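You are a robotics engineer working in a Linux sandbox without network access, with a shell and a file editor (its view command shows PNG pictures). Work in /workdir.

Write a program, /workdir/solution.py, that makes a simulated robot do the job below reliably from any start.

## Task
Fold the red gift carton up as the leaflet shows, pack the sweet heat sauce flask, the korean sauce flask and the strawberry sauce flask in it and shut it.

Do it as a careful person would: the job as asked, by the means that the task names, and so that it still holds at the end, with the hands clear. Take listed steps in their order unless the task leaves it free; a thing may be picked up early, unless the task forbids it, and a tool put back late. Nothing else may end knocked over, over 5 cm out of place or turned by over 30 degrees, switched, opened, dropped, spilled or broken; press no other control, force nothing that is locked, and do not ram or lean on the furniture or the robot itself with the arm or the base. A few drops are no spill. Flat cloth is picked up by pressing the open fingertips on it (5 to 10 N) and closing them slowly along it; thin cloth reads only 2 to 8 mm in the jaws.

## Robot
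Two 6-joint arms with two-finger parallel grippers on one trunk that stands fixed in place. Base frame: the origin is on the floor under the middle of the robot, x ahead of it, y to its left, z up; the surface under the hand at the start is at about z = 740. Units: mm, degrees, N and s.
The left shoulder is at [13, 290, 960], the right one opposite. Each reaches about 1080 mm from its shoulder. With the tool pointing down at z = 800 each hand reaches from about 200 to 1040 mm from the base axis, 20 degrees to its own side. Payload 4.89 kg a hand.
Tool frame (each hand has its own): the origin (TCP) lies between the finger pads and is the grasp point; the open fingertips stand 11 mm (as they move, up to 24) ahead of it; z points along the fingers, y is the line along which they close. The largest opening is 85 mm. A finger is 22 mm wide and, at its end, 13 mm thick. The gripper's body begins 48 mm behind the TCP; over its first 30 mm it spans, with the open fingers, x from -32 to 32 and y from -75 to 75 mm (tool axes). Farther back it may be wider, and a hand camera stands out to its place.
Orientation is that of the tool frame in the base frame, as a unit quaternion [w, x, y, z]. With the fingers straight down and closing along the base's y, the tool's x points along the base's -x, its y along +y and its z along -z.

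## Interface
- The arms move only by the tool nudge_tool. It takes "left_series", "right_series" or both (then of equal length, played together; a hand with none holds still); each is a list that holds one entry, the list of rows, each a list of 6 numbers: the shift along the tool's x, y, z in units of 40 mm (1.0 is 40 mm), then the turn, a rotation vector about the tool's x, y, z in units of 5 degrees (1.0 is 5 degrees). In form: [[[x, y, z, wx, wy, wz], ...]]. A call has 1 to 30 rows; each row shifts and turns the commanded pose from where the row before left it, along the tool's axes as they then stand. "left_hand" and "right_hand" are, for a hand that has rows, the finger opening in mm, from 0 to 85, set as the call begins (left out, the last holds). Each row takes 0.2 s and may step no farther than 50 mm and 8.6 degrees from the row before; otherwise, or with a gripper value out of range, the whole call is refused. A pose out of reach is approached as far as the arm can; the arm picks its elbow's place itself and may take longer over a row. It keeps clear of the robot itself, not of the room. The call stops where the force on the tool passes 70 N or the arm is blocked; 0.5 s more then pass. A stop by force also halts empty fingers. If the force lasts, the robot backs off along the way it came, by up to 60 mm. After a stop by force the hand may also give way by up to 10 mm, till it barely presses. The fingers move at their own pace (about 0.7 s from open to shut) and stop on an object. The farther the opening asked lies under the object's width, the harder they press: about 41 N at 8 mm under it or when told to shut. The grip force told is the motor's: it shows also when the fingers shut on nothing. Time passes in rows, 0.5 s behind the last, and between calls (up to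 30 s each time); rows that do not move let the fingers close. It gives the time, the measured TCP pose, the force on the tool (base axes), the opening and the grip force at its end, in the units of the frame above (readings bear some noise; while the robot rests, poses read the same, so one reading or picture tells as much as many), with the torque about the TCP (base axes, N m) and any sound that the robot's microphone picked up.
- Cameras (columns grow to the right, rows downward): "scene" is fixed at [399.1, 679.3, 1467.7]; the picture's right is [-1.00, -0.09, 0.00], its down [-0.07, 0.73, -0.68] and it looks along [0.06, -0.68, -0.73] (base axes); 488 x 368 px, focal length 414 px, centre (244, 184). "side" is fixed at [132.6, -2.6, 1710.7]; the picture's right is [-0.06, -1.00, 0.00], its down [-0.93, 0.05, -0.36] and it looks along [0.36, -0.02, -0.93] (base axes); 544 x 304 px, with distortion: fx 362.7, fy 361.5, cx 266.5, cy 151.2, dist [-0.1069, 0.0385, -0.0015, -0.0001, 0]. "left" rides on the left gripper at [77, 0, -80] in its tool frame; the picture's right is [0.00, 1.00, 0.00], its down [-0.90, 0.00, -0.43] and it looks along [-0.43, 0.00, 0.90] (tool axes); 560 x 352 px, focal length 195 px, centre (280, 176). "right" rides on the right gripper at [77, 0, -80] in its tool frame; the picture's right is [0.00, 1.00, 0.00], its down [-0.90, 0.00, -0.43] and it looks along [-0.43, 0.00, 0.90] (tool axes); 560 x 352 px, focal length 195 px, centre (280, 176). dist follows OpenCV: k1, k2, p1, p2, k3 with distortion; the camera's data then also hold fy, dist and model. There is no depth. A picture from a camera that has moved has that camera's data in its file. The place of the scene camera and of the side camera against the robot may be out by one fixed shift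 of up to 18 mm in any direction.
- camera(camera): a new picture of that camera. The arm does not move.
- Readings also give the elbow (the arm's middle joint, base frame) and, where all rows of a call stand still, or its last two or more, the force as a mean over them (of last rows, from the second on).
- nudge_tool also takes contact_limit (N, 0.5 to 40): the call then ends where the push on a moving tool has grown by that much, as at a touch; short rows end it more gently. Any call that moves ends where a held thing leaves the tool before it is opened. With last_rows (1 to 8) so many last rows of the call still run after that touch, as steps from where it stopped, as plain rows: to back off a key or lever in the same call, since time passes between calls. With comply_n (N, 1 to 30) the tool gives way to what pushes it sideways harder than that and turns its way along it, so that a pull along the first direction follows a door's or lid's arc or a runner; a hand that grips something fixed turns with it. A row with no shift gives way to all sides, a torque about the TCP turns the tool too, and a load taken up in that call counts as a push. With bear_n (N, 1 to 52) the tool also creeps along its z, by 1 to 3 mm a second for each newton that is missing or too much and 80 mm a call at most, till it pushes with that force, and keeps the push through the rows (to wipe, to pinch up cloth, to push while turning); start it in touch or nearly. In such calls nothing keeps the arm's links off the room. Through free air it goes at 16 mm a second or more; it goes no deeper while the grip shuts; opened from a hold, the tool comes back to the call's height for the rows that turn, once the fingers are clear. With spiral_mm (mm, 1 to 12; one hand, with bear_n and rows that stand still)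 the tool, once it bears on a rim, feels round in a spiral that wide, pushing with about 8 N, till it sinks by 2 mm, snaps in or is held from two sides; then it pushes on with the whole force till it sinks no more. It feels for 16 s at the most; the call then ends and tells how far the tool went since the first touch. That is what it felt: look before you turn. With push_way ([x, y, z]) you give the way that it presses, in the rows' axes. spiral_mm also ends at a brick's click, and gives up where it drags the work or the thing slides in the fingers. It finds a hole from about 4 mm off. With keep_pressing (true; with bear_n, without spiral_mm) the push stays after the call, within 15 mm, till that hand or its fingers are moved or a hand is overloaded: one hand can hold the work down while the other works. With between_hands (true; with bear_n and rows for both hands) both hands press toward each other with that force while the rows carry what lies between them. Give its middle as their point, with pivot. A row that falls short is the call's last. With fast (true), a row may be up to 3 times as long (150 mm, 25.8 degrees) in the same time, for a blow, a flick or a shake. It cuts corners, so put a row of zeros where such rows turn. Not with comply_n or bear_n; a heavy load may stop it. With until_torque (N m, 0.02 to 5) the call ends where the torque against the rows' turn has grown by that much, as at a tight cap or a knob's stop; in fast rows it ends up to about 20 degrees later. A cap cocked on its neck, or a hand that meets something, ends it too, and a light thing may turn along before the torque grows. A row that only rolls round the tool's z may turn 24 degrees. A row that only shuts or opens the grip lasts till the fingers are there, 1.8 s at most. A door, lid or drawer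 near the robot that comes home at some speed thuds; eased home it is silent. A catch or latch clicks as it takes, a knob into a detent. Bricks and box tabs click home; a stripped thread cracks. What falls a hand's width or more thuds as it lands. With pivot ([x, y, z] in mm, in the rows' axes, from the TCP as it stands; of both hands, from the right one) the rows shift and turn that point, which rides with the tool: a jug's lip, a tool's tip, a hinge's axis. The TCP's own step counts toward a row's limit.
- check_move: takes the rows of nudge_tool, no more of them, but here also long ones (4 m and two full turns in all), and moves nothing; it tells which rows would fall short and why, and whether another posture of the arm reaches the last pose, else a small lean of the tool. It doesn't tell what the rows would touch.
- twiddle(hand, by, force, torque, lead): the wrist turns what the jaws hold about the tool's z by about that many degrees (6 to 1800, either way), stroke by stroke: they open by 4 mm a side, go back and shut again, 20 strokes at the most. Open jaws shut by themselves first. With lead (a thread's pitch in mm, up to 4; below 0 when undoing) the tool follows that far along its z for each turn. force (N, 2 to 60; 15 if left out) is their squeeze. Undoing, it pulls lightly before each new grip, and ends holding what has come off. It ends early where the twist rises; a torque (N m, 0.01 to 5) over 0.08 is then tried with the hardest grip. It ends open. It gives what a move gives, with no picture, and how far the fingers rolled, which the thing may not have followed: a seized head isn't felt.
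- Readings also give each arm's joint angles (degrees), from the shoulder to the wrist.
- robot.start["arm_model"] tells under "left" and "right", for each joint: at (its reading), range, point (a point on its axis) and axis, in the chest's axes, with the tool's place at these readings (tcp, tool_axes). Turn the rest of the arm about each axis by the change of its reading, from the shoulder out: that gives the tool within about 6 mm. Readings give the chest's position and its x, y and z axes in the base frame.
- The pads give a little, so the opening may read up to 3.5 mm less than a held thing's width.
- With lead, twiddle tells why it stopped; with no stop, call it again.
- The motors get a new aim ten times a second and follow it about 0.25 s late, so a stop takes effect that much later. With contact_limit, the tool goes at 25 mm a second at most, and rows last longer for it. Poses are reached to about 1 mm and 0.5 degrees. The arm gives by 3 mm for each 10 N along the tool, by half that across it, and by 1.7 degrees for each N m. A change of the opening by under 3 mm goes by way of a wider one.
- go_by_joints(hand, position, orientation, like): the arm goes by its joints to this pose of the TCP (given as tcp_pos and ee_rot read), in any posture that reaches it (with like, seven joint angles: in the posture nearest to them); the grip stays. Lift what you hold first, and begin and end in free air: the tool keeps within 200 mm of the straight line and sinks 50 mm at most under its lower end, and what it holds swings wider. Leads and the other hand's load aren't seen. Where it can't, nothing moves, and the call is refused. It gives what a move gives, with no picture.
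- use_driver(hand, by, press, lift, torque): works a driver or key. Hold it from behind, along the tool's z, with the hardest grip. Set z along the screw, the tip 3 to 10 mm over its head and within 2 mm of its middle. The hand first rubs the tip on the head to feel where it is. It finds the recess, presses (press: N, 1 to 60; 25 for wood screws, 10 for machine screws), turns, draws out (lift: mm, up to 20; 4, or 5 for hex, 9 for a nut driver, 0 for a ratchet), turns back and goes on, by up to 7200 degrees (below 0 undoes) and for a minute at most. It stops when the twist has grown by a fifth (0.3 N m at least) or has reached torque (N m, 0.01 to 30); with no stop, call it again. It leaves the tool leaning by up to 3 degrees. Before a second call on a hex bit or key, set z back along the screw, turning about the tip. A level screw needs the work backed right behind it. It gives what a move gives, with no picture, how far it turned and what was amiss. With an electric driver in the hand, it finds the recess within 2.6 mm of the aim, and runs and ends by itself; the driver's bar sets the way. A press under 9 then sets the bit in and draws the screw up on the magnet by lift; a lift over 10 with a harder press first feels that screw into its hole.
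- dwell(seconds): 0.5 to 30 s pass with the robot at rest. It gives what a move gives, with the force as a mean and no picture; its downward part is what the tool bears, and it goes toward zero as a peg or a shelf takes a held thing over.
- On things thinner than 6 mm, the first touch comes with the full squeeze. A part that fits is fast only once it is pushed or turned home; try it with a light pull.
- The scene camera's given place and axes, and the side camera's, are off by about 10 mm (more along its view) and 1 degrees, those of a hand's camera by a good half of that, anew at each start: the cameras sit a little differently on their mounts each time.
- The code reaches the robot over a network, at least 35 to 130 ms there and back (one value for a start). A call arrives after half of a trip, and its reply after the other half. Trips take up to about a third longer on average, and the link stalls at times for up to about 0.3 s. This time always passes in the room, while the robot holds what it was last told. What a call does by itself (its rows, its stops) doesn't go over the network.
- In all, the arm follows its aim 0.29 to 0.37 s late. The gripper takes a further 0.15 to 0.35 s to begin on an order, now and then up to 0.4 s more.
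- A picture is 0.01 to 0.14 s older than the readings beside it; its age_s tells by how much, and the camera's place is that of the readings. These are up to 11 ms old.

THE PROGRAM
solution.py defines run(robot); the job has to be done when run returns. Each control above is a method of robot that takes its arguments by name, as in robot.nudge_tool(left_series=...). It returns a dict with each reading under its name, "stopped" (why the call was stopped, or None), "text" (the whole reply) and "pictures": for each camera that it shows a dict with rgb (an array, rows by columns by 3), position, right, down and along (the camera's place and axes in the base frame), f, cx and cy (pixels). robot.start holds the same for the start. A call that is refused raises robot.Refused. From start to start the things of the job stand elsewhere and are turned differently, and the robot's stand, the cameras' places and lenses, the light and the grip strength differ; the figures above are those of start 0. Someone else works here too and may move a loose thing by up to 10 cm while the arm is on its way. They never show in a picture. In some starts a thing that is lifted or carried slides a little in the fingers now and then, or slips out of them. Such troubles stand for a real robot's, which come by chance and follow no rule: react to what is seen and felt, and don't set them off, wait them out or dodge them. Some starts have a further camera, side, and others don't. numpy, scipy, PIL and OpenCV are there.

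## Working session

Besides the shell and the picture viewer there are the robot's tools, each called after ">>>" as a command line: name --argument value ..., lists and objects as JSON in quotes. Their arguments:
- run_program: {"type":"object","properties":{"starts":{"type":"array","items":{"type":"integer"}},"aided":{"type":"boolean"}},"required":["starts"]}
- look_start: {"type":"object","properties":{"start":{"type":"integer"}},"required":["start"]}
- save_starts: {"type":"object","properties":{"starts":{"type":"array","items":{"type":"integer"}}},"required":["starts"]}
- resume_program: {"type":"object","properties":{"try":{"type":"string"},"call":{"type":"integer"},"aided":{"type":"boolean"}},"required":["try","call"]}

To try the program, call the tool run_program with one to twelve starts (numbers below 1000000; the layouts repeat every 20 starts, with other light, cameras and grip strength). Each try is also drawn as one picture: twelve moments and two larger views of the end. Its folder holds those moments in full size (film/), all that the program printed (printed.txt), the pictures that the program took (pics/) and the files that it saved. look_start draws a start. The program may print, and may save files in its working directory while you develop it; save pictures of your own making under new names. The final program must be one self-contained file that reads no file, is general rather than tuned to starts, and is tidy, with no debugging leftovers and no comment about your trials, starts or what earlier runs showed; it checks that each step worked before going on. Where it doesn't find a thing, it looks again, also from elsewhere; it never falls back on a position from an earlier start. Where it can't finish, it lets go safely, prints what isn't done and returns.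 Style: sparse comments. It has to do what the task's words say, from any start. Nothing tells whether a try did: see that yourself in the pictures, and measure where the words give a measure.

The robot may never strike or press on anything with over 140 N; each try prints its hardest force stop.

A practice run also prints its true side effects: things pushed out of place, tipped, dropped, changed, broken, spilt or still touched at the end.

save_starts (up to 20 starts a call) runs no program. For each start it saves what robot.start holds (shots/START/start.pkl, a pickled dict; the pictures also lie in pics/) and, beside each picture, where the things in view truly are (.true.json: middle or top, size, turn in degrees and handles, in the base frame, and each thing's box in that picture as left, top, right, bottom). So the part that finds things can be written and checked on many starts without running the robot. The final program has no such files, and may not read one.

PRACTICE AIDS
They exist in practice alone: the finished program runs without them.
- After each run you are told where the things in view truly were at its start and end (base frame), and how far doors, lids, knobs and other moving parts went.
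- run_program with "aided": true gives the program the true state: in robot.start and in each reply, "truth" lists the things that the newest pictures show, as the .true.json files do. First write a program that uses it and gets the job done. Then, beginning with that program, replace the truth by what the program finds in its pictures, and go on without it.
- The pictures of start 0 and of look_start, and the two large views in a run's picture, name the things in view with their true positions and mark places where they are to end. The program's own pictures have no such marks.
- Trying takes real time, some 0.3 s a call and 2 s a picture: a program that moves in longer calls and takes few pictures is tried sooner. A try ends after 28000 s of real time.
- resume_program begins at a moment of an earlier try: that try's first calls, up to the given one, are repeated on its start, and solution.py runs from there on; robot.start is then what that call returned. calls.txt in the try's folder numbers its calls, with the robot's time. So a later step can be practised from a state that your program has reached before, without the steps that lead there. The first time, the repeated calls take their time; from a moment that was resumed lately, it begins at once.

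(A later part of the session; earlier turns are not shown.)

```bash
cd /workdir; cat core.py hands.py
```

```text
import re

import numpy as np
import cv2
from scipy.spatial.transform import Rotation as Rot

TABLE = 740.0
HAND = {-1: 'left', 1: 'right'}
L, R = -1, 1


def vec(*v):
    return np.array(v, float)


EX, EY, EZ = np.eye(3)


def unit(v):
    v = np.asarray(v, float)
    return v / np.linalg.norm(v)


def turn(axis, deg):
    return Rot.from_rotvec(unit(axis) * np.radians(deg)).as_matrix()


def cos(deg):
    return np.cos(np.radians(deg))


def sin(deg):
    return np.sin(np.radians(deg))


def tan(deg):
    return np.tan(np.radians(deg))


def tool(xdir, lean=(0, 0, 0)):
    """Tool axes, fingers down; lean is how far the body stands off the tips per unit of height."""
    z = -unit(EZ + np.asarray(lean, float))
    x = unit(xdir - z * (z @ xdir))
    return np.c_[x, np.cross(z, x), z]


def reach(gap):
    """How far the fingertips stand ahead of the TCP."""
    return np.sqrt(57.5 ** 2 - (gap / 2 - 5.7) ** 2) - 33.1


def steps(a, b, size):
    return np.linspace(a, b, 1 + max(1, int(np.ceil(abs(b - a) / size))))[1:]


class Failed(Exception):
    pass


class Arms:
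    def __init__(self, robot):
        self.robot = robot
        self.now = dict(robot.start)
        self.gap = {s: 85.0 for s in HAND}
        self.pressing = {}
        self.clicks = 0

    def read(self, s, name):
        return np.array(self.now[HAND[s] + '_' + name], float)

    def pose(self, s):
        w, x, y, z = self.read(s, 'ee_rot')
        return self.read(s, 'tcp_pos'), Rot.from_quat([x, y, z, w]).as_matrix()

    def force(self, s):
        return self.read(s, 'mean force' if HAND[s] + '_mean force' in self.now else 'force')

    def take(self, reply):
        self.now = {k: v for k, v in self.now.items() if 'mean force' not in k}
        self.now.update(reply)
        self.clicks += 'click' in reply['text']
        return reply

    def aim(self, s):
        """The pose that the arm is told to hold: the measured one, less what it gives under load."""
        p, M = self.pose(s)
        return p - M @ (M.T @ self.force(s) * vec(.15, .15, .3)), M

    @staticmethod
    def split(p0, M0, way, step, astep):
        out = []
        for p1, M1 in way:
            w = Rot.from_matrix(M0.T @ M1).as_rotvec()
            n = int(max(1, np.ceil(np.linalg.norm(p1 - p0) / step), np.ceil(np.degrees(np.linalg.norm(w)) / astep)))
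            out += [(p0 + (p1 - p0) * i / n, M0 @ Rot.from_rotvec(w * i / n).as_matrix()) for i in range(1, n + 1)]
            p0, M0 = p1, M1
        return out

    @staticmethod
    def rows(p0, M0, poses):
        out = []
        for p, M in poses:
            w = np.degrees(Rot.from_matrix(M0.T @ M).as_rotvec())
            out.append([float(v) for v in np.r_[M0.T @ (p - p0) / 40, w / 5]])
            p0, M0 = p, M
        return out

    def play(self, ways, gaps=None, step=42, astep=7.5, wait=0, still=0, loaded=False, **options):
        """Takes each hand of ways through its TCP poses, with rows at rest before (wait) and after (still)."""
        loaded = loaded or 'bear_n' in options
        at = {s: self.pose(s) if loaded else self.aim(s) for s in ways}
        poses = {s: [at[s]] * wait + self.split(*at[s], ways[s] or [at[s]], step, astep) for s in ways}
        n = max(map(len, poses.values())) + still
        poses = {s: (poses[s] + poses[s][-1:] * n)[:n] for s in ways}
        self.gap.update(gaps or {})
        done = calls = 0
        while done < n:
            self.keep_hold(ways)
            size = int(np.ceil((n - done) / np.ceil((n - done) / 24)))
            args = dict(options)
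            for s in ways:
                origin = at[s] if loaded else self.aim(s)
                part = poses[s][done:done + size]
                args[HAND[s] + '_series'] = [self.rows(*origin, self.split(*origin, part[:1], 49, 8.5) + part[1:])]
                at[s] = part[-1]
                if not calls and s in (gaps or {}):
                    args[HAND[s] + '_hand'] = float(gaps[s])
            series = [v[0] for k, v in args.items() if k.endswith('_series')]
            for rows in series:
                rows += [[0.0] * 6] * (max(map(len, series)) - len(rows))
            reply = self.take(self.robot.nudge_tool(**args))
            calls += 1
            if 'out of reach' in reply['text']:
                raise Failed('a hand cannot reach its place')
            stop = reply['stopped'] or ''
            if calls < 12 and ('left the tool' in stop or any('(%s hand)' % HAND[s] in stop for s in HAND if s not in ways)):
                row = re.search(r'row (\d+)', stop)
                done += min(size - 1, max(0, int(row.group(1)) - 2)) if row else 0
                at = {s: self.pose(s) for s in ways}
            elif stop:
                break
            else:
                done += size
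        return reply


def wall_way(deg):
    return vec(0, cos(deg), sin(deg))


class Hands(Arms):
    """Works in the carton's frame: origin under the middle of the floor, x to the right, y toward the lid."""
    O, C = np.zeros(3), np.eye(3)

    def show(self, *a):
        pass

    anchor = show

    def world(self, tip, M, gap):
        return self.O + self.C @ (tip - M[:, 2] * reach(gap)), self.C @ M

    def axes(self, s):
        return self.C.T @ self.pose(s)[1]

    def opening(self, s):
        return float(self.read(s, 'finger_gap'))

    def tip(self, s):
        p, M = self.pose(s)
        return self.C.T @ (p + M[:, 2] * reach(self.opening(s)) - self.O)

    def felt(self, s):
        return self.C.T @ self.force(s)

    def go(self, s, way, gap=None, **options):
        """Takes the middle of the fingertips along way, a list of (place, tool axes)."""
        g = self.opening(s) if gap is None else gap
        if 'push_way' in options:
            options['push_way'] = [float(v) for v in self.axes(s).T @ unit(options['push_way'])]
        return self.play({s: [self.world(p, M, g) for p, M in way]}, None if gap is None else {s: gap}, **options)

    def shift(self, s, d, **options):
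        return self.go(s, [(self.tip(s) + d, self.axes(s))], **options)

    def grip(self, s, gap, rows=3):
        self.play({s: []}, {s: gap}, still=rows)
        return self.opening(s)

    def route(self, s, tip, M, gap, height):
        """TCP poses up to height, over to the place and down to it; the wrist rolls by way of its middle."""
        def parts(A):
            lean = Rot.align_vectors([A[:, 2]], [-EZ])[0]
            x = lean.inv().apply(A[:, 0])
            least = 50 if s == R else -10
            return np.r_[lean.as_rotvec(), (np.degrees(np.arctan2(x[1], x[0])) - least) % 360 + least]
        (p0, M0), (p1, M1) = self.pose(s), self.world(tip, M, gap)
        a, b = (np.r_[p[:2], max(p[2], TABLE + height + 20)] for p in (p0, p1))
        u, v = parts(M0), parts(M1)
        n = max(np.linalg.norm(b - a) / 44, np.hypot(v[3] - u[3], np.degrees(np.linalg.norm(v[:3] - u[:3]))) / 7, 1)
        way = [(a, M0)] if a[2] > p0[2] + 1 else []
        for t in steps(0, 1, 1 / n):
            w = u + (v - u) * t
            way.append((a + (b - a) * t, Rot.from_rotvec(w[:3]).as_matrix() @ tool(vec(cos(w[3]), sin(w[3]), 0))))
        return way + ([(p1, M1)] if b[2] > p1[2] + 1 else [])

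    def travel(self, places, height=110, late=None):
        """Takes each hand of places, {hand: (tips, axes, opening)}, there through free air."""
        for s in set(self.pressing) & set(places):
            self.lift(s)
        ways = {s: self.route(s, *place, height) for s, place in places.items()}
        if late:
            ways[late] = [self.pose(late)] * 5 + ways[late]
        if self.play(ways, {s: place[2] for s, place in places.items()}, step=46, astep=8)['stopped']:
            raise Failed('a hand met something on its way')

    def hold_down(self, s, force=40, level=3):
        tip, M = self.tip(s), self.axes(s)
        tip[2] = level + 1 + 11 * abs(M[2, 0])
        self.press(s, tip, M, force)

    def press(self, s, tip, M, force):
        for _ in range(4):
            if self.tip(s)[2] > tip[2] + 1:
                self.go(s, [(tip, M)])
            if not self.go(s, [], still=10, bear_n=force, keep_pressing=True, push_way=-EZ)['stopped'] and self.felt(s)[2] > force / 3:
                self.pressing[s] = tip, M, force
                return
            force *= 0.85
        raise Failed('a hand cannot hold the carton down')

    def keep_hold(self, moving):
        for s in set(self.pressing) - set(moving):
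            if self.felt(s)[2] < 5:
                tip, M, force = self.pressing.pop(s)
                self.show('hold lost', s)
                self.press(s, tip, M, max(0.85 * force, 20))

    def lift(self, s):
        self.pressing.pop(s, None)
        self.go(s, [(self.tip(s) + EZ * 14, self.axes(s))], self.gap[s] and self.gap[s] + 5, loaded=True)

    @staticmethod
    def behind(hinge, u, n, length, r, M, half=13):
        """The middle of a fingertip that bears, r from its hinge, on a panel that runs along u and faces n."""
        corners = np.array([M @ vec(x, y, 0) for x in (-11, 11) for y in (-half, half)])
        depth = corners @ n
        w = np.exp((depth.min() - depth) / 2)
        corner = w @ corners / w.sum()
        up = -M[:, 2]
        clear = max(0, -(length - r) * (up @ n) / (up @ u)) if up @ u > 0.3 else 0
        return hinge + u * (r - corner @ u) + n * (1.5 + clear - depth.min())

    def raise_edge(self, s, edge, out, lengths, M, half):
        """Presses the shut fingers on a flat panel's cut end and swings it up by friction."""
        push = 13
        start = edge + out * (half + 6)
        way = lambda deg: out * cos(deg) + EZ * sin(deg)
        parts = (0, 0.6, 1.3, 2, 3, 4, 5.5, 7, 9, 11, 13, 15, 17, 20), np.arange(20, 45, 3), np.arange(44, 60, 3)
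        for _ in range(3):
            self.go(s, [(start + EZ * 4, M)])
            self.go(s, [(start - EZ * 6, M)], contact_limit=3, step=1.5)
            for _ in range(5):
                self.go(s, [], still=4, bear_n=push, push_way=-out)
                if self.felt(s) @ out > 4:
                    break
            self.show('edge', s)
            for part, length in zip(parts, lengths):
                p, A = self.tip(s) - length * way(part[0]), self.axes(s)
                along = way((part[0] + part[-1]) / 2)
                self.go(s, [(p + length * way(t), A) for t in part[1:]], wait=3 * (part[0] == 0), bear_n=push, push_way=-along)
                self.check('rise %d' % part[-1], s)
                slipped = part[0] == 0 and self.felt(s) @ along < 4
                if slipped:
                    break
            self.go(s, [(self.tip(s) + out * 6 + EZ * 4, M), (start + out * 8 + EZ * self.tip(s)[2], M)])
            if not slipped:
                return
        raise Failed('an edge does not come up')
```

```bash
cd /workdir; cat job.py
```

```text
class Job(Hands):
    def drag(self, x, y, yaw, flat=True):
        """Slides the blank by pressing on it with both hands, at spots that suit both arms."""
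        O, yaw0 = self.O, np.degrees(np.arctan2(self.C[1, 0], self.C[0, 0]))
        frame = lambda t: (O + (vec(x, y, TABLE) - O) * t, turn(EZ, yaw0 + (yaw - yaw0) * t))

        def strain(pair):
            worst = 0
            for origin, C in map(frame, (0, 0.5, 1)):
                at = {s: origin + C @ p for s, p in pair.items()}
                far = [np.hypot(at[s][0] - 60, at[s][1] + 420 * s) for s in HAND]
                worst = max(worst, 400 - min(far), max(far) - 840, 220 - at[L][1] + at[R][1])
            return worst

        spots = [vec(s * u, v, 0) for u, v in ((138, 0), (100, -85), (100, 85), (50, 170), (0, -90), (0, 0)) for s in HAND]
        spots = min(({L: p, R: q} for p in spots for q in spots), key=strain) if flat else {s: s * EX * 138 for s in HAND}
        M = tool(-EX)
        self.travel({s: (spots[s] + EZ * 15, self.C.T @ M, 0) for s in HAND})
        self.play({s: [self.world(spots[s] + EZ * 4.5, self.C.T @ M, 0)] for s in HAND})
        self.play({s: [] for s in HAND}, still=5, bear_n=15)
        held = {s: self.C.T @ (self.pose(s)[0] - O) for s in HAND}
        far = max(np.linalg.norm(frame(1)[0] + frame(1)[1] @ held[s] - self.pose(s)[0]) for s in HAND)
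        way = [frame(t) for t in steps(0, 1, 5 / far)]
        self.play({s: [(origin + C @ held[s], self.pose(s)[1]) for origin, C in way] for s in HAND}, loaded=True)
        self.O, self.C = way[-1]
        self.show('dragged', L), self.show('dragged', R)
        self.play({s: [(self.pose(s)[0] + EZ * 40, M)] for s in HAND}, loaded=True)

    @staticmethod
    def over(s, x, gap, lean, y=0):
        return vec(s * x, y, 20), tool(s * EX, s * EX * tan(lean)), gap

    def hold_side(self, s, height=130):
        tip, M, gap = self.over(s, 141, 64, 30)
        self.travel({s: (tip, M, min(gap, self.gap[s]))}, height)
        if self.gap[s] < gap:
            self.go(s, [(tip, M)], gap, still=2)
        self.hold_down(s, 45)

    def front_wall(self):
        x = -30
        M = tool(-EY, EY * tan(1))
        self.travel({L: self.over(L, 42, 44, 40, -2)})
        self.travel({R: (vec(x, -139.5, 15), M, 0)}, 90)
        self.hold_down(L, 42)
        self.raise_edge(R, vec(x, -122.5, 0), -EY, (71, 69, 69), M, 11)
        self.hold_side(L, 10)

        def at(deg):
            A = tool(-EY, vec(0.2, -np.interp(deg, (60, 120, 170), (0.2, 0.12, 0.1)), 0))
            hinge = vec(-28, -51.5, 1.5)
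            return self.behind(hinge, vec(0, -cos(deg), sin(deg)), vec(0, -sin(deg), -cos(deg)), 71, 56, A), A

        p, A = at(22)
        self.go(R, [(p - EY * 20 + EZ * 30, A), (p - EY * 20, A)] + [at(t) for t in steps(22, 126, 8)])
        self.check('126', R)
        M = tool(-EY, EX * 0.2)

        def on_edge(deg):
            return vec(-34, -51.5 - 71 * cos(deg), 5.5 + 71 * sin(deg)), M

        self.go(R, [on_edge(t) for t in (133, 138, 143, 148, 153)], step=8)
        self.go(R, [], still=16, bear_n=45, push_way=-EZ)
        self.check('pressed', R)
        self.go(R, [on_edge(t) for t in (150, 143, 138, 133)], step=8)
        self.go(R, [at(t) for t in steps(126, 78, 7)])
        self.shift(R, -EY * 15)
        self.check('free', R)

    def back_wall(self):
        M = tool(-EY, -EY * tan(1))
        self.travel({R: self.over(R, 10, 0, 25, 10), L: (vec(0, 304, 15), M, 0)})
        self.hold_down(R, 45)
        self.raise_edge(L, vec(0, 287, 0), EY, (64.5, 62, 62), M, 11)
        root = vec(0, 51.5, 1.5)

        def axes(deg):
            return tool(-EX, EY * tan(90 - deg))

        def at(wall, lid, d=92):
            return root + 71 * wall_way(wall) + d * wall_way(lid), axes(lid)

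        def sweep(*stations):
            way = []
            for a, b in zip(stations, stations[1:]):
                a, b = vec(*a), vec(*b)
                way += [at(*(a + (b - a) * t)) for t in steps(0, 1, 6 / abs(b - a).max())]
            return way

        M = axes(70)
        self.travel({L: (vec(0, 261.5, 19) - M[:, 2] * 35, M, 50), R: self.over(R, 141, 0, 30)}, 60)
        self.hold_side(R, 10)
        self.check('flap', L)
        self.go(L, [(vec(0, 261.5, 19), M), (vec(0, 235.2, 37.2), M)], step=12)
        self.grip(L, 0)
        self.check('pinch', L)
        def by_flap(chain, flap, r=29):
            return root + 170.7 * wall_way(chain) + r * wall_way(flap), axes(flap)

        self.go(L, [by_flap(t, np.interp(t, (50, 112, 130), (70, 112, 114))) for t in steps(2, 130, 6)])
        self.check('up', L)
        self.go(L, [by_flap(t, np.interp(t, (64, 112, 130), (83, 112, 114))) for t in steps(130, 64, 6)])
        self.check('down', L)
        self.go(L, [by_flap(64, 83, -5)], 26, wait=3, step=12)
        self.check('slid', L)
        self.anchor(L)
        self.go(L, [at(63, 66)], 0, still=3)
        self.check('deep', L)
        self.go(L, sweep((63, 66), (66, 66), (72, 45), (90, 50)))
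        self.check('flipped', L)
        self.go(L, sweep((90, 50), (125, 70), (153, 84)))
        self.check('153', L, ('left', 'right'))
        self.go(L, [], still=16, bear_n=52)
        self.check('pressed', L, ('left', 'right'))
        self.go(L, sweep((160, 84), (135, 66), (85, 50)))
        self.check('back', L)
        p, M = at(85, 56, 182)
        self.go(L, [at(85, 50, 110), (p, M), (p - EX * 100, M)], 40, wait=2, step=30)

    @staticmethod
    def fork(s, f, deg, lean=8, r=33, off=0, out=0, slant=0):
        """Fingertips astride the ear of side s on the back (f = 1) or front (f = -1) wall, which leans outward."""
        up, inward = vec(0, f * sin(lean), cos(lean)), vec(0, -f * cos(lean), sin(lean))
        u, v = (s * EX * cos(a) + inward * sin(a) for a in (deg, max(deg, -15)))
        z = -up * cos(slant) - v * sin(slant)
        x = f * (v * cos(slant) - up * sin(slant))
        h = 43 - 7 * min(slant / 30, 1)
        return vec(80 * s, 51.5 * f, 1.5) + u * r + up * h - inward * off - z * out, np.c_[x, np.cross(z, x), z]

    def ears(self, s):
        """Swings both ears of a side in between the loosely shut fingers."""
        for f in (1, -1):
            def at(deg, **more):
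                slant = np.interp(deg, (10, 80), (46, 0)) if f > 0 else 0
                p, M = self.fork(s, f, deg, np.interp(deg, (100, 150), (8, 4)), np.interp(deg, (10, 80, 105, 135), (28, 32, 32, 41)), slant=slant, **more)
                return p, turn(EX, np.interp(deg, (90, 135), (0, 16)) * (f > 0)) @ M

            if f > 0:
                self.travel({s: (*at(0, off=18, out=55), 56)}, 150)
                self.go(s, [at(0, off=18)], step=20)
                self.go(s, [at(0, off=2)], 30, step=8)
                first = 0
            else:
                self.travel({s: (*at(-36, out=40), 50)}, 85)
                self.go(s, [at(-36), at(-15)], step=20)
                first = -15
            self.go(s, [at(first)], 6, still=2)
            self.check('fork', s)
            self.go(s, [at(t) for t in steps(first, 154, 7)])
            self.check('154', s)
            self.go(s, [at(t) for t in steps(154, 86, 7)] + [at(86, out=20), at(86, out=42)], 10)
            self.check('free', s)

    def seat(self, f):
        """Stands the back or front wall upright by its left ear, so that its ears lie low under the side's fold."""
        self.travel({L: (*self.fork(L, f, 80, 12, 30, out=42), 30)}, 85)
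        self.go(L, [self.fork(L, f, 80, 12, 30)], step=20)
        self.go(L, [self.fork(L, f, 88, 12, 30)], 0, still=2)
        self.check('ear', L)
        self.go(L, [self.fork(L, f, 88, lean, 30) for lean in steps(12, -14, 1.6)], contact_limit=6)
        self.check('seated', L)
        hinge, back = vec(0, 51.5 * f, 1.5), turn(EX, -7.5 if f > 0 else 5)
        self.go(L, [(hinge + back @ (self.tip(L) - hinge), back @ self.axes(L))], astep=2)
        self.check('eased', L)
        self.leave(L)

    def leave(self, s):
        self.go(s, [(self.tip(s) + EZ * h, self.axes(s)) for h in (3, 45)], 26, wait=3, step=22)
        self.check('left', s)

    def under(self, s, root, top, lean, gap, r=45):
        """Where the outer finger bears on the inner wall, with the outer wall and the fold above it at these angles."""
        out = s * EX
        u = lambda deg: out * cos(deg) + EZ * sin(deg)
        A = tool(-EY, out * tan(lean))
        hinge = out * 83.3 + EZ * 1.5 + 70.8 * u(root) + 7 * u(root + top / 4)
        p = self.behind(hinge, u(root + top), u(root + top - 90), 68, r, A, 6.5 if gap else 13)
        return p + (u(-lean) * (gap / 2 + 6.5) if gap else 0), A

    def swing(self, s, gap, *stations):
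        way = []
        for a, b in zip(stations, stations[1:]):
            a, b = vec(*a), vec(*b)
            way += [self.under(s, *(a + (b - a) * t), gap) for t in steps(0, 1, 7 / abs(b - a).max())]
        self.go(s, way, step=18)
        self.check(str(b), s)

    @staticmethod
    def floor(s):
        return vec(s * 30, 0, 20), tool(-EY, s * EX * 0.25), 0

    def outer_wall(self, s):
        out = s * EX
        M = tool(out, -out * tan(1))
        self.travel({-s: self.floor(-s), s: (out * 246.5 + EZ * 15, M, 28)}, 100 if s == L else 150, -s)
        self.hold_down(-s, 45)
        self.raise_edge(s, out * 229.5, out, (75, 67, 66), M, 11)
        p, A = self.under(s, 0, 22, 35, 0)
        p[2] = max(p[2], 11)
        self.travel({s: (p + out * 25, A, 0)}, 60)
        self.go(s, [(p, A)], step=15)
        self.swing(s, 0, (0, 22, 35), (14, 48, 35), (44, 58, 22), (86, 60, 26), (44, 30, 22))
        self.shift(s, out * 25 + EZ * 10)

    def roll(self, s):
        out = s * EX
        p, A = self.under(s, 40, 26, 22, 66)
        self.travel({s: (p + out * 24, A, 24)}, 150)
        self.go(s, [(p + out * 24, A)], 66, still=1)
        self.swing(s, 66, (40, 27, 22), (40, 26, 22), (55, 56, 22), (86, 68, 26))
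        self.swing(s, 66, (86, 68, 26), (90, 92, 20))
        self.go(s, [(out * 63 + EZ * 60, tool(-EY, out * tan(16)))], 48, step=6)
        self.check('narrow', s)

    def tuck(self, s):
        out, M = s * EX, tool(-EY)
        self.clicks = 0
        self.go(s, [(out * 62 + EZ * 36, M)], step=6)
        self.check('down', s)
        for gap in (36, 24, 16):
            self.go(s, [(out * (87 - gap / 2) + EZ * 34, M)], gap, still=1)
        self.check('gap 16', s)
        M = tool(-EY, -EY * tan(25))
        self.go(s, [(out * 79.5 + EZ * 24 + EY * 22, M)], step=6)
        self.check('lean', s)

    def bear(self, s, gap, force):
        for _ in range(3):
            self.go(s, [], gap, still=6, bear_n=force, keep_pressing=True, push_way=-EZ)
            if self.felt(s)[2] > 0.7 * force or self.clicks:
                break
        self.check('pressed %d %d' % (gap, force), s)

    def latch(self, s, rounds):
        """Bears on the fold with the palm while the fingers sweep the tab over its slot."""
        for force in (20, 28, 14, 35)[:rounds]:
            for gap, f in ((17, force), (10, 46), (4, force), (13, 48)):
                self.bear(s, gap, f)
                if self.clicks:
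                    return True
            self.go(s, [(self.tip(s) + EZ * 3, self.axes(s))], 17, wait=1, still=1)
            self.check('again', s)
            if self.clicks:
                return True
        return False

    def slide(self, x, y, yaw):
        """Slides the box along the table by the wall that the right hand holds."""
        tip, M = self.tip(R) + EZ * 2, self.axes(R)
        self.go(R, [(tip, M)], still=1)
        self.O, self.C = vec(x, y, TABLE), turn(EZ, yaw)
        self.go(R, [(tip, M)], step=12, astep=2)

    def unpress(self, s):
        self.go(s, [(self.tip(s) + EZ * 6, self.axes(s))], 36, wait=3, still=1)
        self.check('open', s)
        self.go(s, [(s * EX * 76 + EZ * 100 - EY * 12, self.axes(s))], step=20)
        self.check('clear', s)
```

```bash
cd /workdir; cat lid.py dev.py m.py b.sh
```

```text
    def park(self, s):
        return vec(s * 235, -20, 170), tool(-EY), self.gap[s]

    def pack(self, p, axis, level):
        M = tool(axis * np.sign(axis[0]))
        self.travel({R: (vec(*p[:2], 60), M, 70)}, 130)
        self.go(R, [(vec(*p[:2], 16.5), M)], step=20)
        self.grip(R, 0)
        self.show('gripped', R)
        M = tool(EX)
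        self.play({R: self.route(R, vec(0, -3, 100), M, 50, 120)}, still=3, step=40)
        self.show('carried', R)
        self.go(R, [(vec(0, -3, 62), M)], step=20)
        self.go(R, [(vec(0, -3, max(32, 9 + 17 * level)), M)], step=5, contact_limit=3)
        self.show('down', R)
        self.go(R, [(self.tip(R) + EZ * 2, M), (vec(0, -3, 110), M)], 57, wait=3, step=30)

    @staticmethod
    def edgewise(wall, lid, d, flap=None):
        """Fingertips astride the lid, d from its hinge, or astride the tuck flap, d from the flap's hinge."""
        z = -wall_way(lid + (flap or 0))
        p = vec(0, 51.5, 1.5) + 71 * wall_way(wall) - z * d + (0 if flap is None else 99.7 * wall_way(lid))
        y = np.cross(EX, z)
        return p, turn(y, 0 if flap is None else 25) @ np.c_[-EX, y, z]

    def raise_lid(self, wall, lid):
        """Forks the tuck flap's left edge, swings the lid upright and takes it between the fingers."""
        def at(deg, off, depth=25, lean=50):
            z = vec(sin(lean), 0, -cos(lean))
            y = unit(np.cross(wall_way(deg), z))
            return self.edgewise(wall, deg, 135)[0] - EX * 66.5 + z * depth - y * off, np.c_[np.cross(y, z), y, z]

        self.travel({L: (*at(lid, 10, -30), 70), R: (vec(81, -22, 92), tool(-EY, -EY * 0.3), 0)}, 150)
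        self.hold_down(R, 20, 75)
        self.go(L, [at(lid, 10)], step=20)
        self.check('forked', L)
        self.go(L, [at(t, 33) for t in steps(lid, 86, 7)], step=25)
        self.go(L, [at(90, 0)], 10, step=11, still=1)
        self.check('raised', L)
        self.go(L, [self.edgewise(wall, 90, d) for d in (118, 96)], step=20)
        self.go(L, [self.edgewise(wall, 90, 93)], 0, still=2)
        self.check('lid taken', L, ('left', 'right'))
        self.travel({R: (vec(190, 40, 150), tool(EX, EX), 0)}, 100)
        self.go(L, [self.edgewise(88, t, 93) for t in np.r_[steps(90, 122, 7), steps(122, 90, 7)]])
        self.check('lid up', L)

    def take_lid(self, s):
        p, M = self.edgewise(88, 90, 125)
        self.travel({s: (p + s * EX * 125, M, 76)}, 175)
        self.go(s, [(p, M)], step=30)
        self.go(s, [(p, M), self.edgewise(88, 90, 96)], 10, wait=3, step=15)
        self.go(s, [self.edgewise(88, 90, 93)], 0, still=2)
        self.check('lid taken', s)

    def wing(self, s):
        hinge = vec(72 * s, 55, 128)

        def at(deg):
            M = tool(s * EX, vec(s, np.interp(deg, (70, 150), (0, -0.85)), 0))
            return self.behind(hinge, s * EX * cos(deg) - EY * sin(deg), s * EX * sin(deg) + EY * cos(deg), 62, 42, M), M

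        p, M = at(-16)
        self.travel({s: (p + s * EX * 50, M, 0)}, 160)
        self.go(s, [(p, M)] + [at(t) for t in steps(-16, 170, 9)], step=25)
        self.check('wing flat', s)
        p, M = at(80)
        self.go(s, [at(t) for t in steps(170, 80, 8)] + [(p + s * EX * 70, M)], step=30)
        self.check('wing free', s)

    def wings(self):
        self.wing(R)
        p, M = self.edgewise(88, 90, 112)
        self.go(L, [(p, M), (p - EX * 250, M)], 40, wait=3)
        self.check('let go', L)
        self.take_lid(R)
        self.wing(L)

    @staticmethod
    def on_rim(s):
        return vec(s * 88.5, -15, 92), tool(s * EX, s * EX * tan(25)), 0

    def flap(self):
        self.travel({L: self.on_rim(L)}, 100)
        self.hold_down(L, 28, 69)
        self.check('holding', L)
        self.go(R, [self.edgewise(88, 90, 120), self.edgewise(88, 90, 24, 0)], 16, wait=2, step=16)
        self.grip(R, 0, 2)
        self.go(R, [self.edgewise(88, np.interp(t, (0, 50), (90, 62)), 24, t) for t in steps(0, 116, 7)])
        self.check('flap', R, ('left', 'right'))
        self.go(R, [self.edgewise(88, np.interp(t, (62, 116), (98, 62)), 24, t) for t in steps(116, 62, 7)])
        self.go(R, [self.edgewise(88, 98, 95, 62)], 30, wait=2, step=25)
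        self.check('flap free', R)

    def shut(self):
        """One finger bears on the lid and the other on the tuck flap, which it steers in behind the front wall."""
        gap = 56

        def on_lid(lid, r):
            return vec(-10, 53, 72.5) + (99.7 - r) * wall_way(lid) + 1.5 * wall_way(lid - 90)

        def astride(lid, flap, r):
            a = on_lid(lid, np.sqrt((gap - 2) ** 2 - (r * sin(flap)) ** 2) - r * cos(flap))
            b = on_lid(lid, 0) - 1.5 * wall_way(lid - 90) + r * wall_way(lid + flap) + 1.5 * wall_way(lid + flap - 90)
            y = unit(a - b)
            return (a + b) / 2, np.c_[-EX, y, np.cross(y, EX)]

        p, M = astride(86, 80, 50)
        self.go(R, [(vec(190, -40, 205), tool(-EY))], 0)
        self.travel({R: self.on_rim(R)}, 100)
        self.hold_down(R, 28, 69)
        self.travel({L: (p - M[:, 2] * 45, M, gap)}, 205)
        self.go(L, [(p, M)], step=15)
        self.check('astride', L, ('left', 'right'))
        stations = np.array([(86, 80, 50), (97, 76, 50), (110, 100, 48), (122, 122, 45), (140, 121, 43), (152, 118, 42)])
        for a, b in zip(stations, stations[1:]):
            self.go(L, [astride(*(a + (b - a) * t)) for t in steps(0, 1, 5 / abs(b - a).max())])
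            self.check('at %d %d' % tuple(b[:2]), L, ('left', 'right'))
        M = tool(-EX, EY * tan(10))
        for part in ((153, 156, 160, 164), (168, 172, 175)):
            self.go(L, [(on_lid(t, 45) - M[:, 1] * gap / 2, M) for t in part], step=8, astep=4)
            self.check('lid %d' % part[-1], L, ('left', 'right'))
        self.go(L, [], still=8, bear_n=15, push_way=-EZ)
        self.check('shut', L, ('left', 'right'))
        self.go(L, [(self.tip(L) + EZ * 30, M)], step=3, loaded=True)
        self.check('lifted', L, ('left', 'right'))

_LOG=open('log.txt','w')
np.set_printoptions(precision=1,suppress=True,linewidth=200)
def print(*a):
    _LOG.write(' '.join(('%.1f'%x if isinstance(x,float) else str(x)) for x in a)+'\n'); _LOG.flush()
def variant(robot):
    if 'scene' not in robot.start.get('pictures',{}): return 0
    x=robot.start['pictures']['scene']['position']
    K=[(399.1,679.3),(296.6,630.8),(3.1,623.2),(2.6,-856.7),(134.9,-389.8),(-27.1,-854.3)]
    d=[np.hypot(x[0]-a,x[1]-b) for a,b in K]
    return int(np.argmin(d)) if min(d)<1 else -1
class Count:
    def __init__(s,robot): s.r=robot; s.n=0; s.start=robot.start; s.Refused=robot.Refused
    def __getattr__(s,k):
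        def f(**a):
            s.n+=1; return getattr(s.r,k)(**a)
        return f
class Dev(Job):
    def __init__(s,robot):
        super().__init__(Count(robot)); s.T={}; s.note(robot.start); s.last={}
        s.resumed=robot.start.get('time',1)>0
        if s.resumed: s.take(s.robot.dwell(seconds=0.5))
        s.look('start',('scene','side'))
        if s.resumed: s.gap={h:(0 if s.opening(h)<4 else s.opening(h)) for h in HAND}; s.pressing={h:(s.tip(h)+EZ*2,s.axes(h),40) for h in HAND if s.felt(h)[2]>12}
    def note(s,r):
        for t in r.get('truth',[]): s.T[t['name'].replace('red gift carton ','')]=t
    def take(s,r):
        super().take(r)
        t=r.get('text','')
        if r.get('stopped') and 'changed by as much' not in r['stopped']: print('   STOP',r['stopped'][:200])
        for l in t.split('\n'):
            if any(w in l for w in('short','sound','click','heard','thud')): print('   TXT',l[:200])
        return r
    tag=''
    def snap(s,c,tag):
        import pickle
        r=s.robot.camera(camera=c); s.note(r); p=dict(r['pictures'][c]); p['rgb']=cv2.imencode('.jpg',p['rgb'],[cv2.IMWRITE_JPEG_QUALITY,98,cv2.IMWRITE_JPEG_SAMPLING_FACTOR,cv2.IMWRITE_JPEG_SAMPLING_FACTOR_444])[1]
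        with open('snaps.pkl','ab') as f: pickle.dump(dict(tag=tag,cam=c,n=s.robot.n,pic=p,truth=r.get('truth'),known={k:v.get('now') for k,v in s.T.items()},now={k:v for k,v in s.now.items() if k not in('pictures','truth','text','arm_model')}),f)
        return r
    def angles(s,cams,all=False):
        seen={}
        for c in cams:
            r=s.snap(c,s.tag)
            for t in r.get('truth',[]):
                if 'now' in t: seen[t['name'].replace('red gift carton ','')]=t['now']
        o=' '.join('%s=%d'%(''.join(w[0] for w in k.split()),round(v)) for k,v in sorted(seen.items()) if abs(v-(0 if all else s.last.get(k,0)))>1.5 and not s.last.update({k:v}))
        return o
    def look(s,tag='',cams=('scene','side'),keep=False):
        s.tag=tag; o=s.angles(cams,True); c=s.T['red gift carton']
        print('ANG',tag,'#%d'%s.robot.n,s.now['time'],c['centre'],c['yaw'],c['tilt'],o)
        if tag not in('start','drag','slid') and np.linalg.norm(vec(*c['centre'])[:2]-s.O[:2])>25: raise Failed('moved')
        if not keep: s.O,s.C=vec(c['centre'][0],c['centre'][1],TABLE),turn(EZ,c['yaw'])
    def check(s,tag,h,cams=None):
        s.tag=tag; o=s.angles(cams or (HAND[h],)); c=s.T['red gift carton']
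        d=s.C.T@(vec(*c['centre'])-s.O)
        print(tag,HAND[h][0],s.tip(h),'F',s.felt(h),'g',s.opening(h),'| %d %d %d'%(d[0],d[1],c['yaw']),'t%d'%c['tilt'] if c['tilt'] else '',o)
    def show(s,tag,h):
        print(tag,HAND[h][0],s.tip(h),'F',s.felt(h),'g',s.opening(h),s.now['time'])
    def expect(s,name,lo,hi):
        v=s.T[name]['now']
        if not lo<=v<=hi: raise Failed('%s at %d'%(name,v))
    anchors=True
    def anchor(s,h):
        if not s.anchors: return
        t=s.now['time']; p=s.read(h,'tcp_pos')
        try:
            s.take(s.robot.go_by_joints(hand=HAND[h],position=[float(v) for v in p],orientation=[float(v) for v in s.read(h,'ee_rot')],like=[float(v) for v in s.read(h,'joint angles')]))
            if s.now['time']-t>1.5 or np.linalg.norm(s.read(h,'tcp_pos')-p)>1.5 or s.anchors==2: print('   anchor',s.now['time']-t,s.read(h,'tcp_pos')-p)
        except s.robot.Refused as e: print('   anchor refused',str(e)[:150])
    def travel(s,places,*a,**k):
        super().travel(places,*a,**k)
        for h in places: s.anchor(h); s.snap(HAND[h],'travel '+__import__('sys')._getframe(1).f_code.co_name)
    def flask(s,name):
        t=s.T[name+' sauce flask']; return s.C.T@(vec(*t['centre'])-s.O), s.C.T@vec(cos(t['yaw']),sin(t['yaw']),0)
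    def flasks(s):
        for k,t in s.T.items():
            if 'sauce' in k: print('  ',k,s.C.T@(vec(*t['centre'])-s.O),t['yaw'],t['tilt'])

PLAN={(325,329):([(418,270,-75)],(510,255,-86)),(403,247):([(415,240,-77)],(510,250,-86)),(575,229):([(525,245,-88)],None),(514,301):([(470,385,8),(485,350,-72)],(512,358,-81)),(472,132):([(505,230,-88)],None)}
def run(robot):
  b=Dev(robot); BOTH=('left','right')
  def bring(x,y,yaw,n=3,flat=True):
    for _ in range(n):
        c=b.T['red gift carton']
        if np.hypot(c['centre'][0]-x,c['centre'][1]-y)<12 and abs(c['yaw']-yaw)<4: break
        k=min(1.15,58/max(1,abs(c['yaw']-yaw)))
        b.drag(*(vec(*b.O[:2],c['yaw'])*(1-k)+k*vec(x,y,yaw)),flat); b.look('drag',BOTH)
  def first():
    A,B=PLAN[tuple(int(v) for v in b.T['red gift carton']['centre'][:2])]
    b.play({s:[(vec(420,85-s*215,1000),tool(-EX))] for s in HAND}); b.look('survey',BOTH)
    for P in A: bring(*P,n=1 if P!=A[-1] else 3)
    for k in range(3):
        b.travel({s:(vec(s*150,30*k,130),tool((-EY,s*EX,s*EX+EY)[k]),85) for s in HAND},100)
    b.back_wall(); b.look('back'); b.expect('back wall',70,110)
    if B: bring(*B,n=2,flat=False)
    b.front_wall(); b.look('front'); b.expect('front wall',70,110)
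    b.travel({R:b.over(R,141,64,30)},110); b.hold_side(R,10)
    b.ears(L); b.look('left ears'); b.hold_side(L); b.ears(R); b.look('right ears')
    b.outer_wall(L); b.look('left outer'); b.outer_wall(R); b.look('right outer')
  def sides():
    b.roll(R); b.seat(1); b.seat(-1); b.travel({L:b.floor(L)},85); b.hold_down(L,40); b.check('held',L,BOTH); b.tuck(R)
    if not b.latch(R,4): raise Failed('no click')
    b.bear(R,0,35)
    b.roll(L); b.tuck(L)
    if not b.latch(L,4): raise Failed('no click')
    b.unpress(L); b.travel({L:b.park(L)},150)
    b.slide(525,235,-88); b.unpress(R); b.travel({R:b.park(R)},150); b.look('slid',BOTH+('side',))
    b.expect('left outer wall',85,95); b.expect('right outer wall',85,95)
  def pack():
    for k,name in enumerate(('sweet heat','korean','strawberry')):
        b.pack(*b.flask(name),k); b.check('packed',R)
    b.flasks(); b.look('packed')
  def lid():
    b.expect('back wall',78,110)
    w=b.T['back wall']['now']
    b.raise_lid(w,w+b.T['lid']['now'])
    b.wings(); b.look('wings')
  def shut():
    b.flap(); b.look('flap')
    b.shut(); b.travel({s:b.park(s) for s in HAND},150); b.robot.dwell(seconds=3); b.look('shut',BOTH+('side',)); b.flasks()
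  try:
    for f in (first,sides,pack,lid,shut)[FROM*b.resumed:]: f()
  except Failed as e: print('FAILED',e)
FROM=1
cat core.py hands.py job.py lid.py dev.py m.py > solution.py
```

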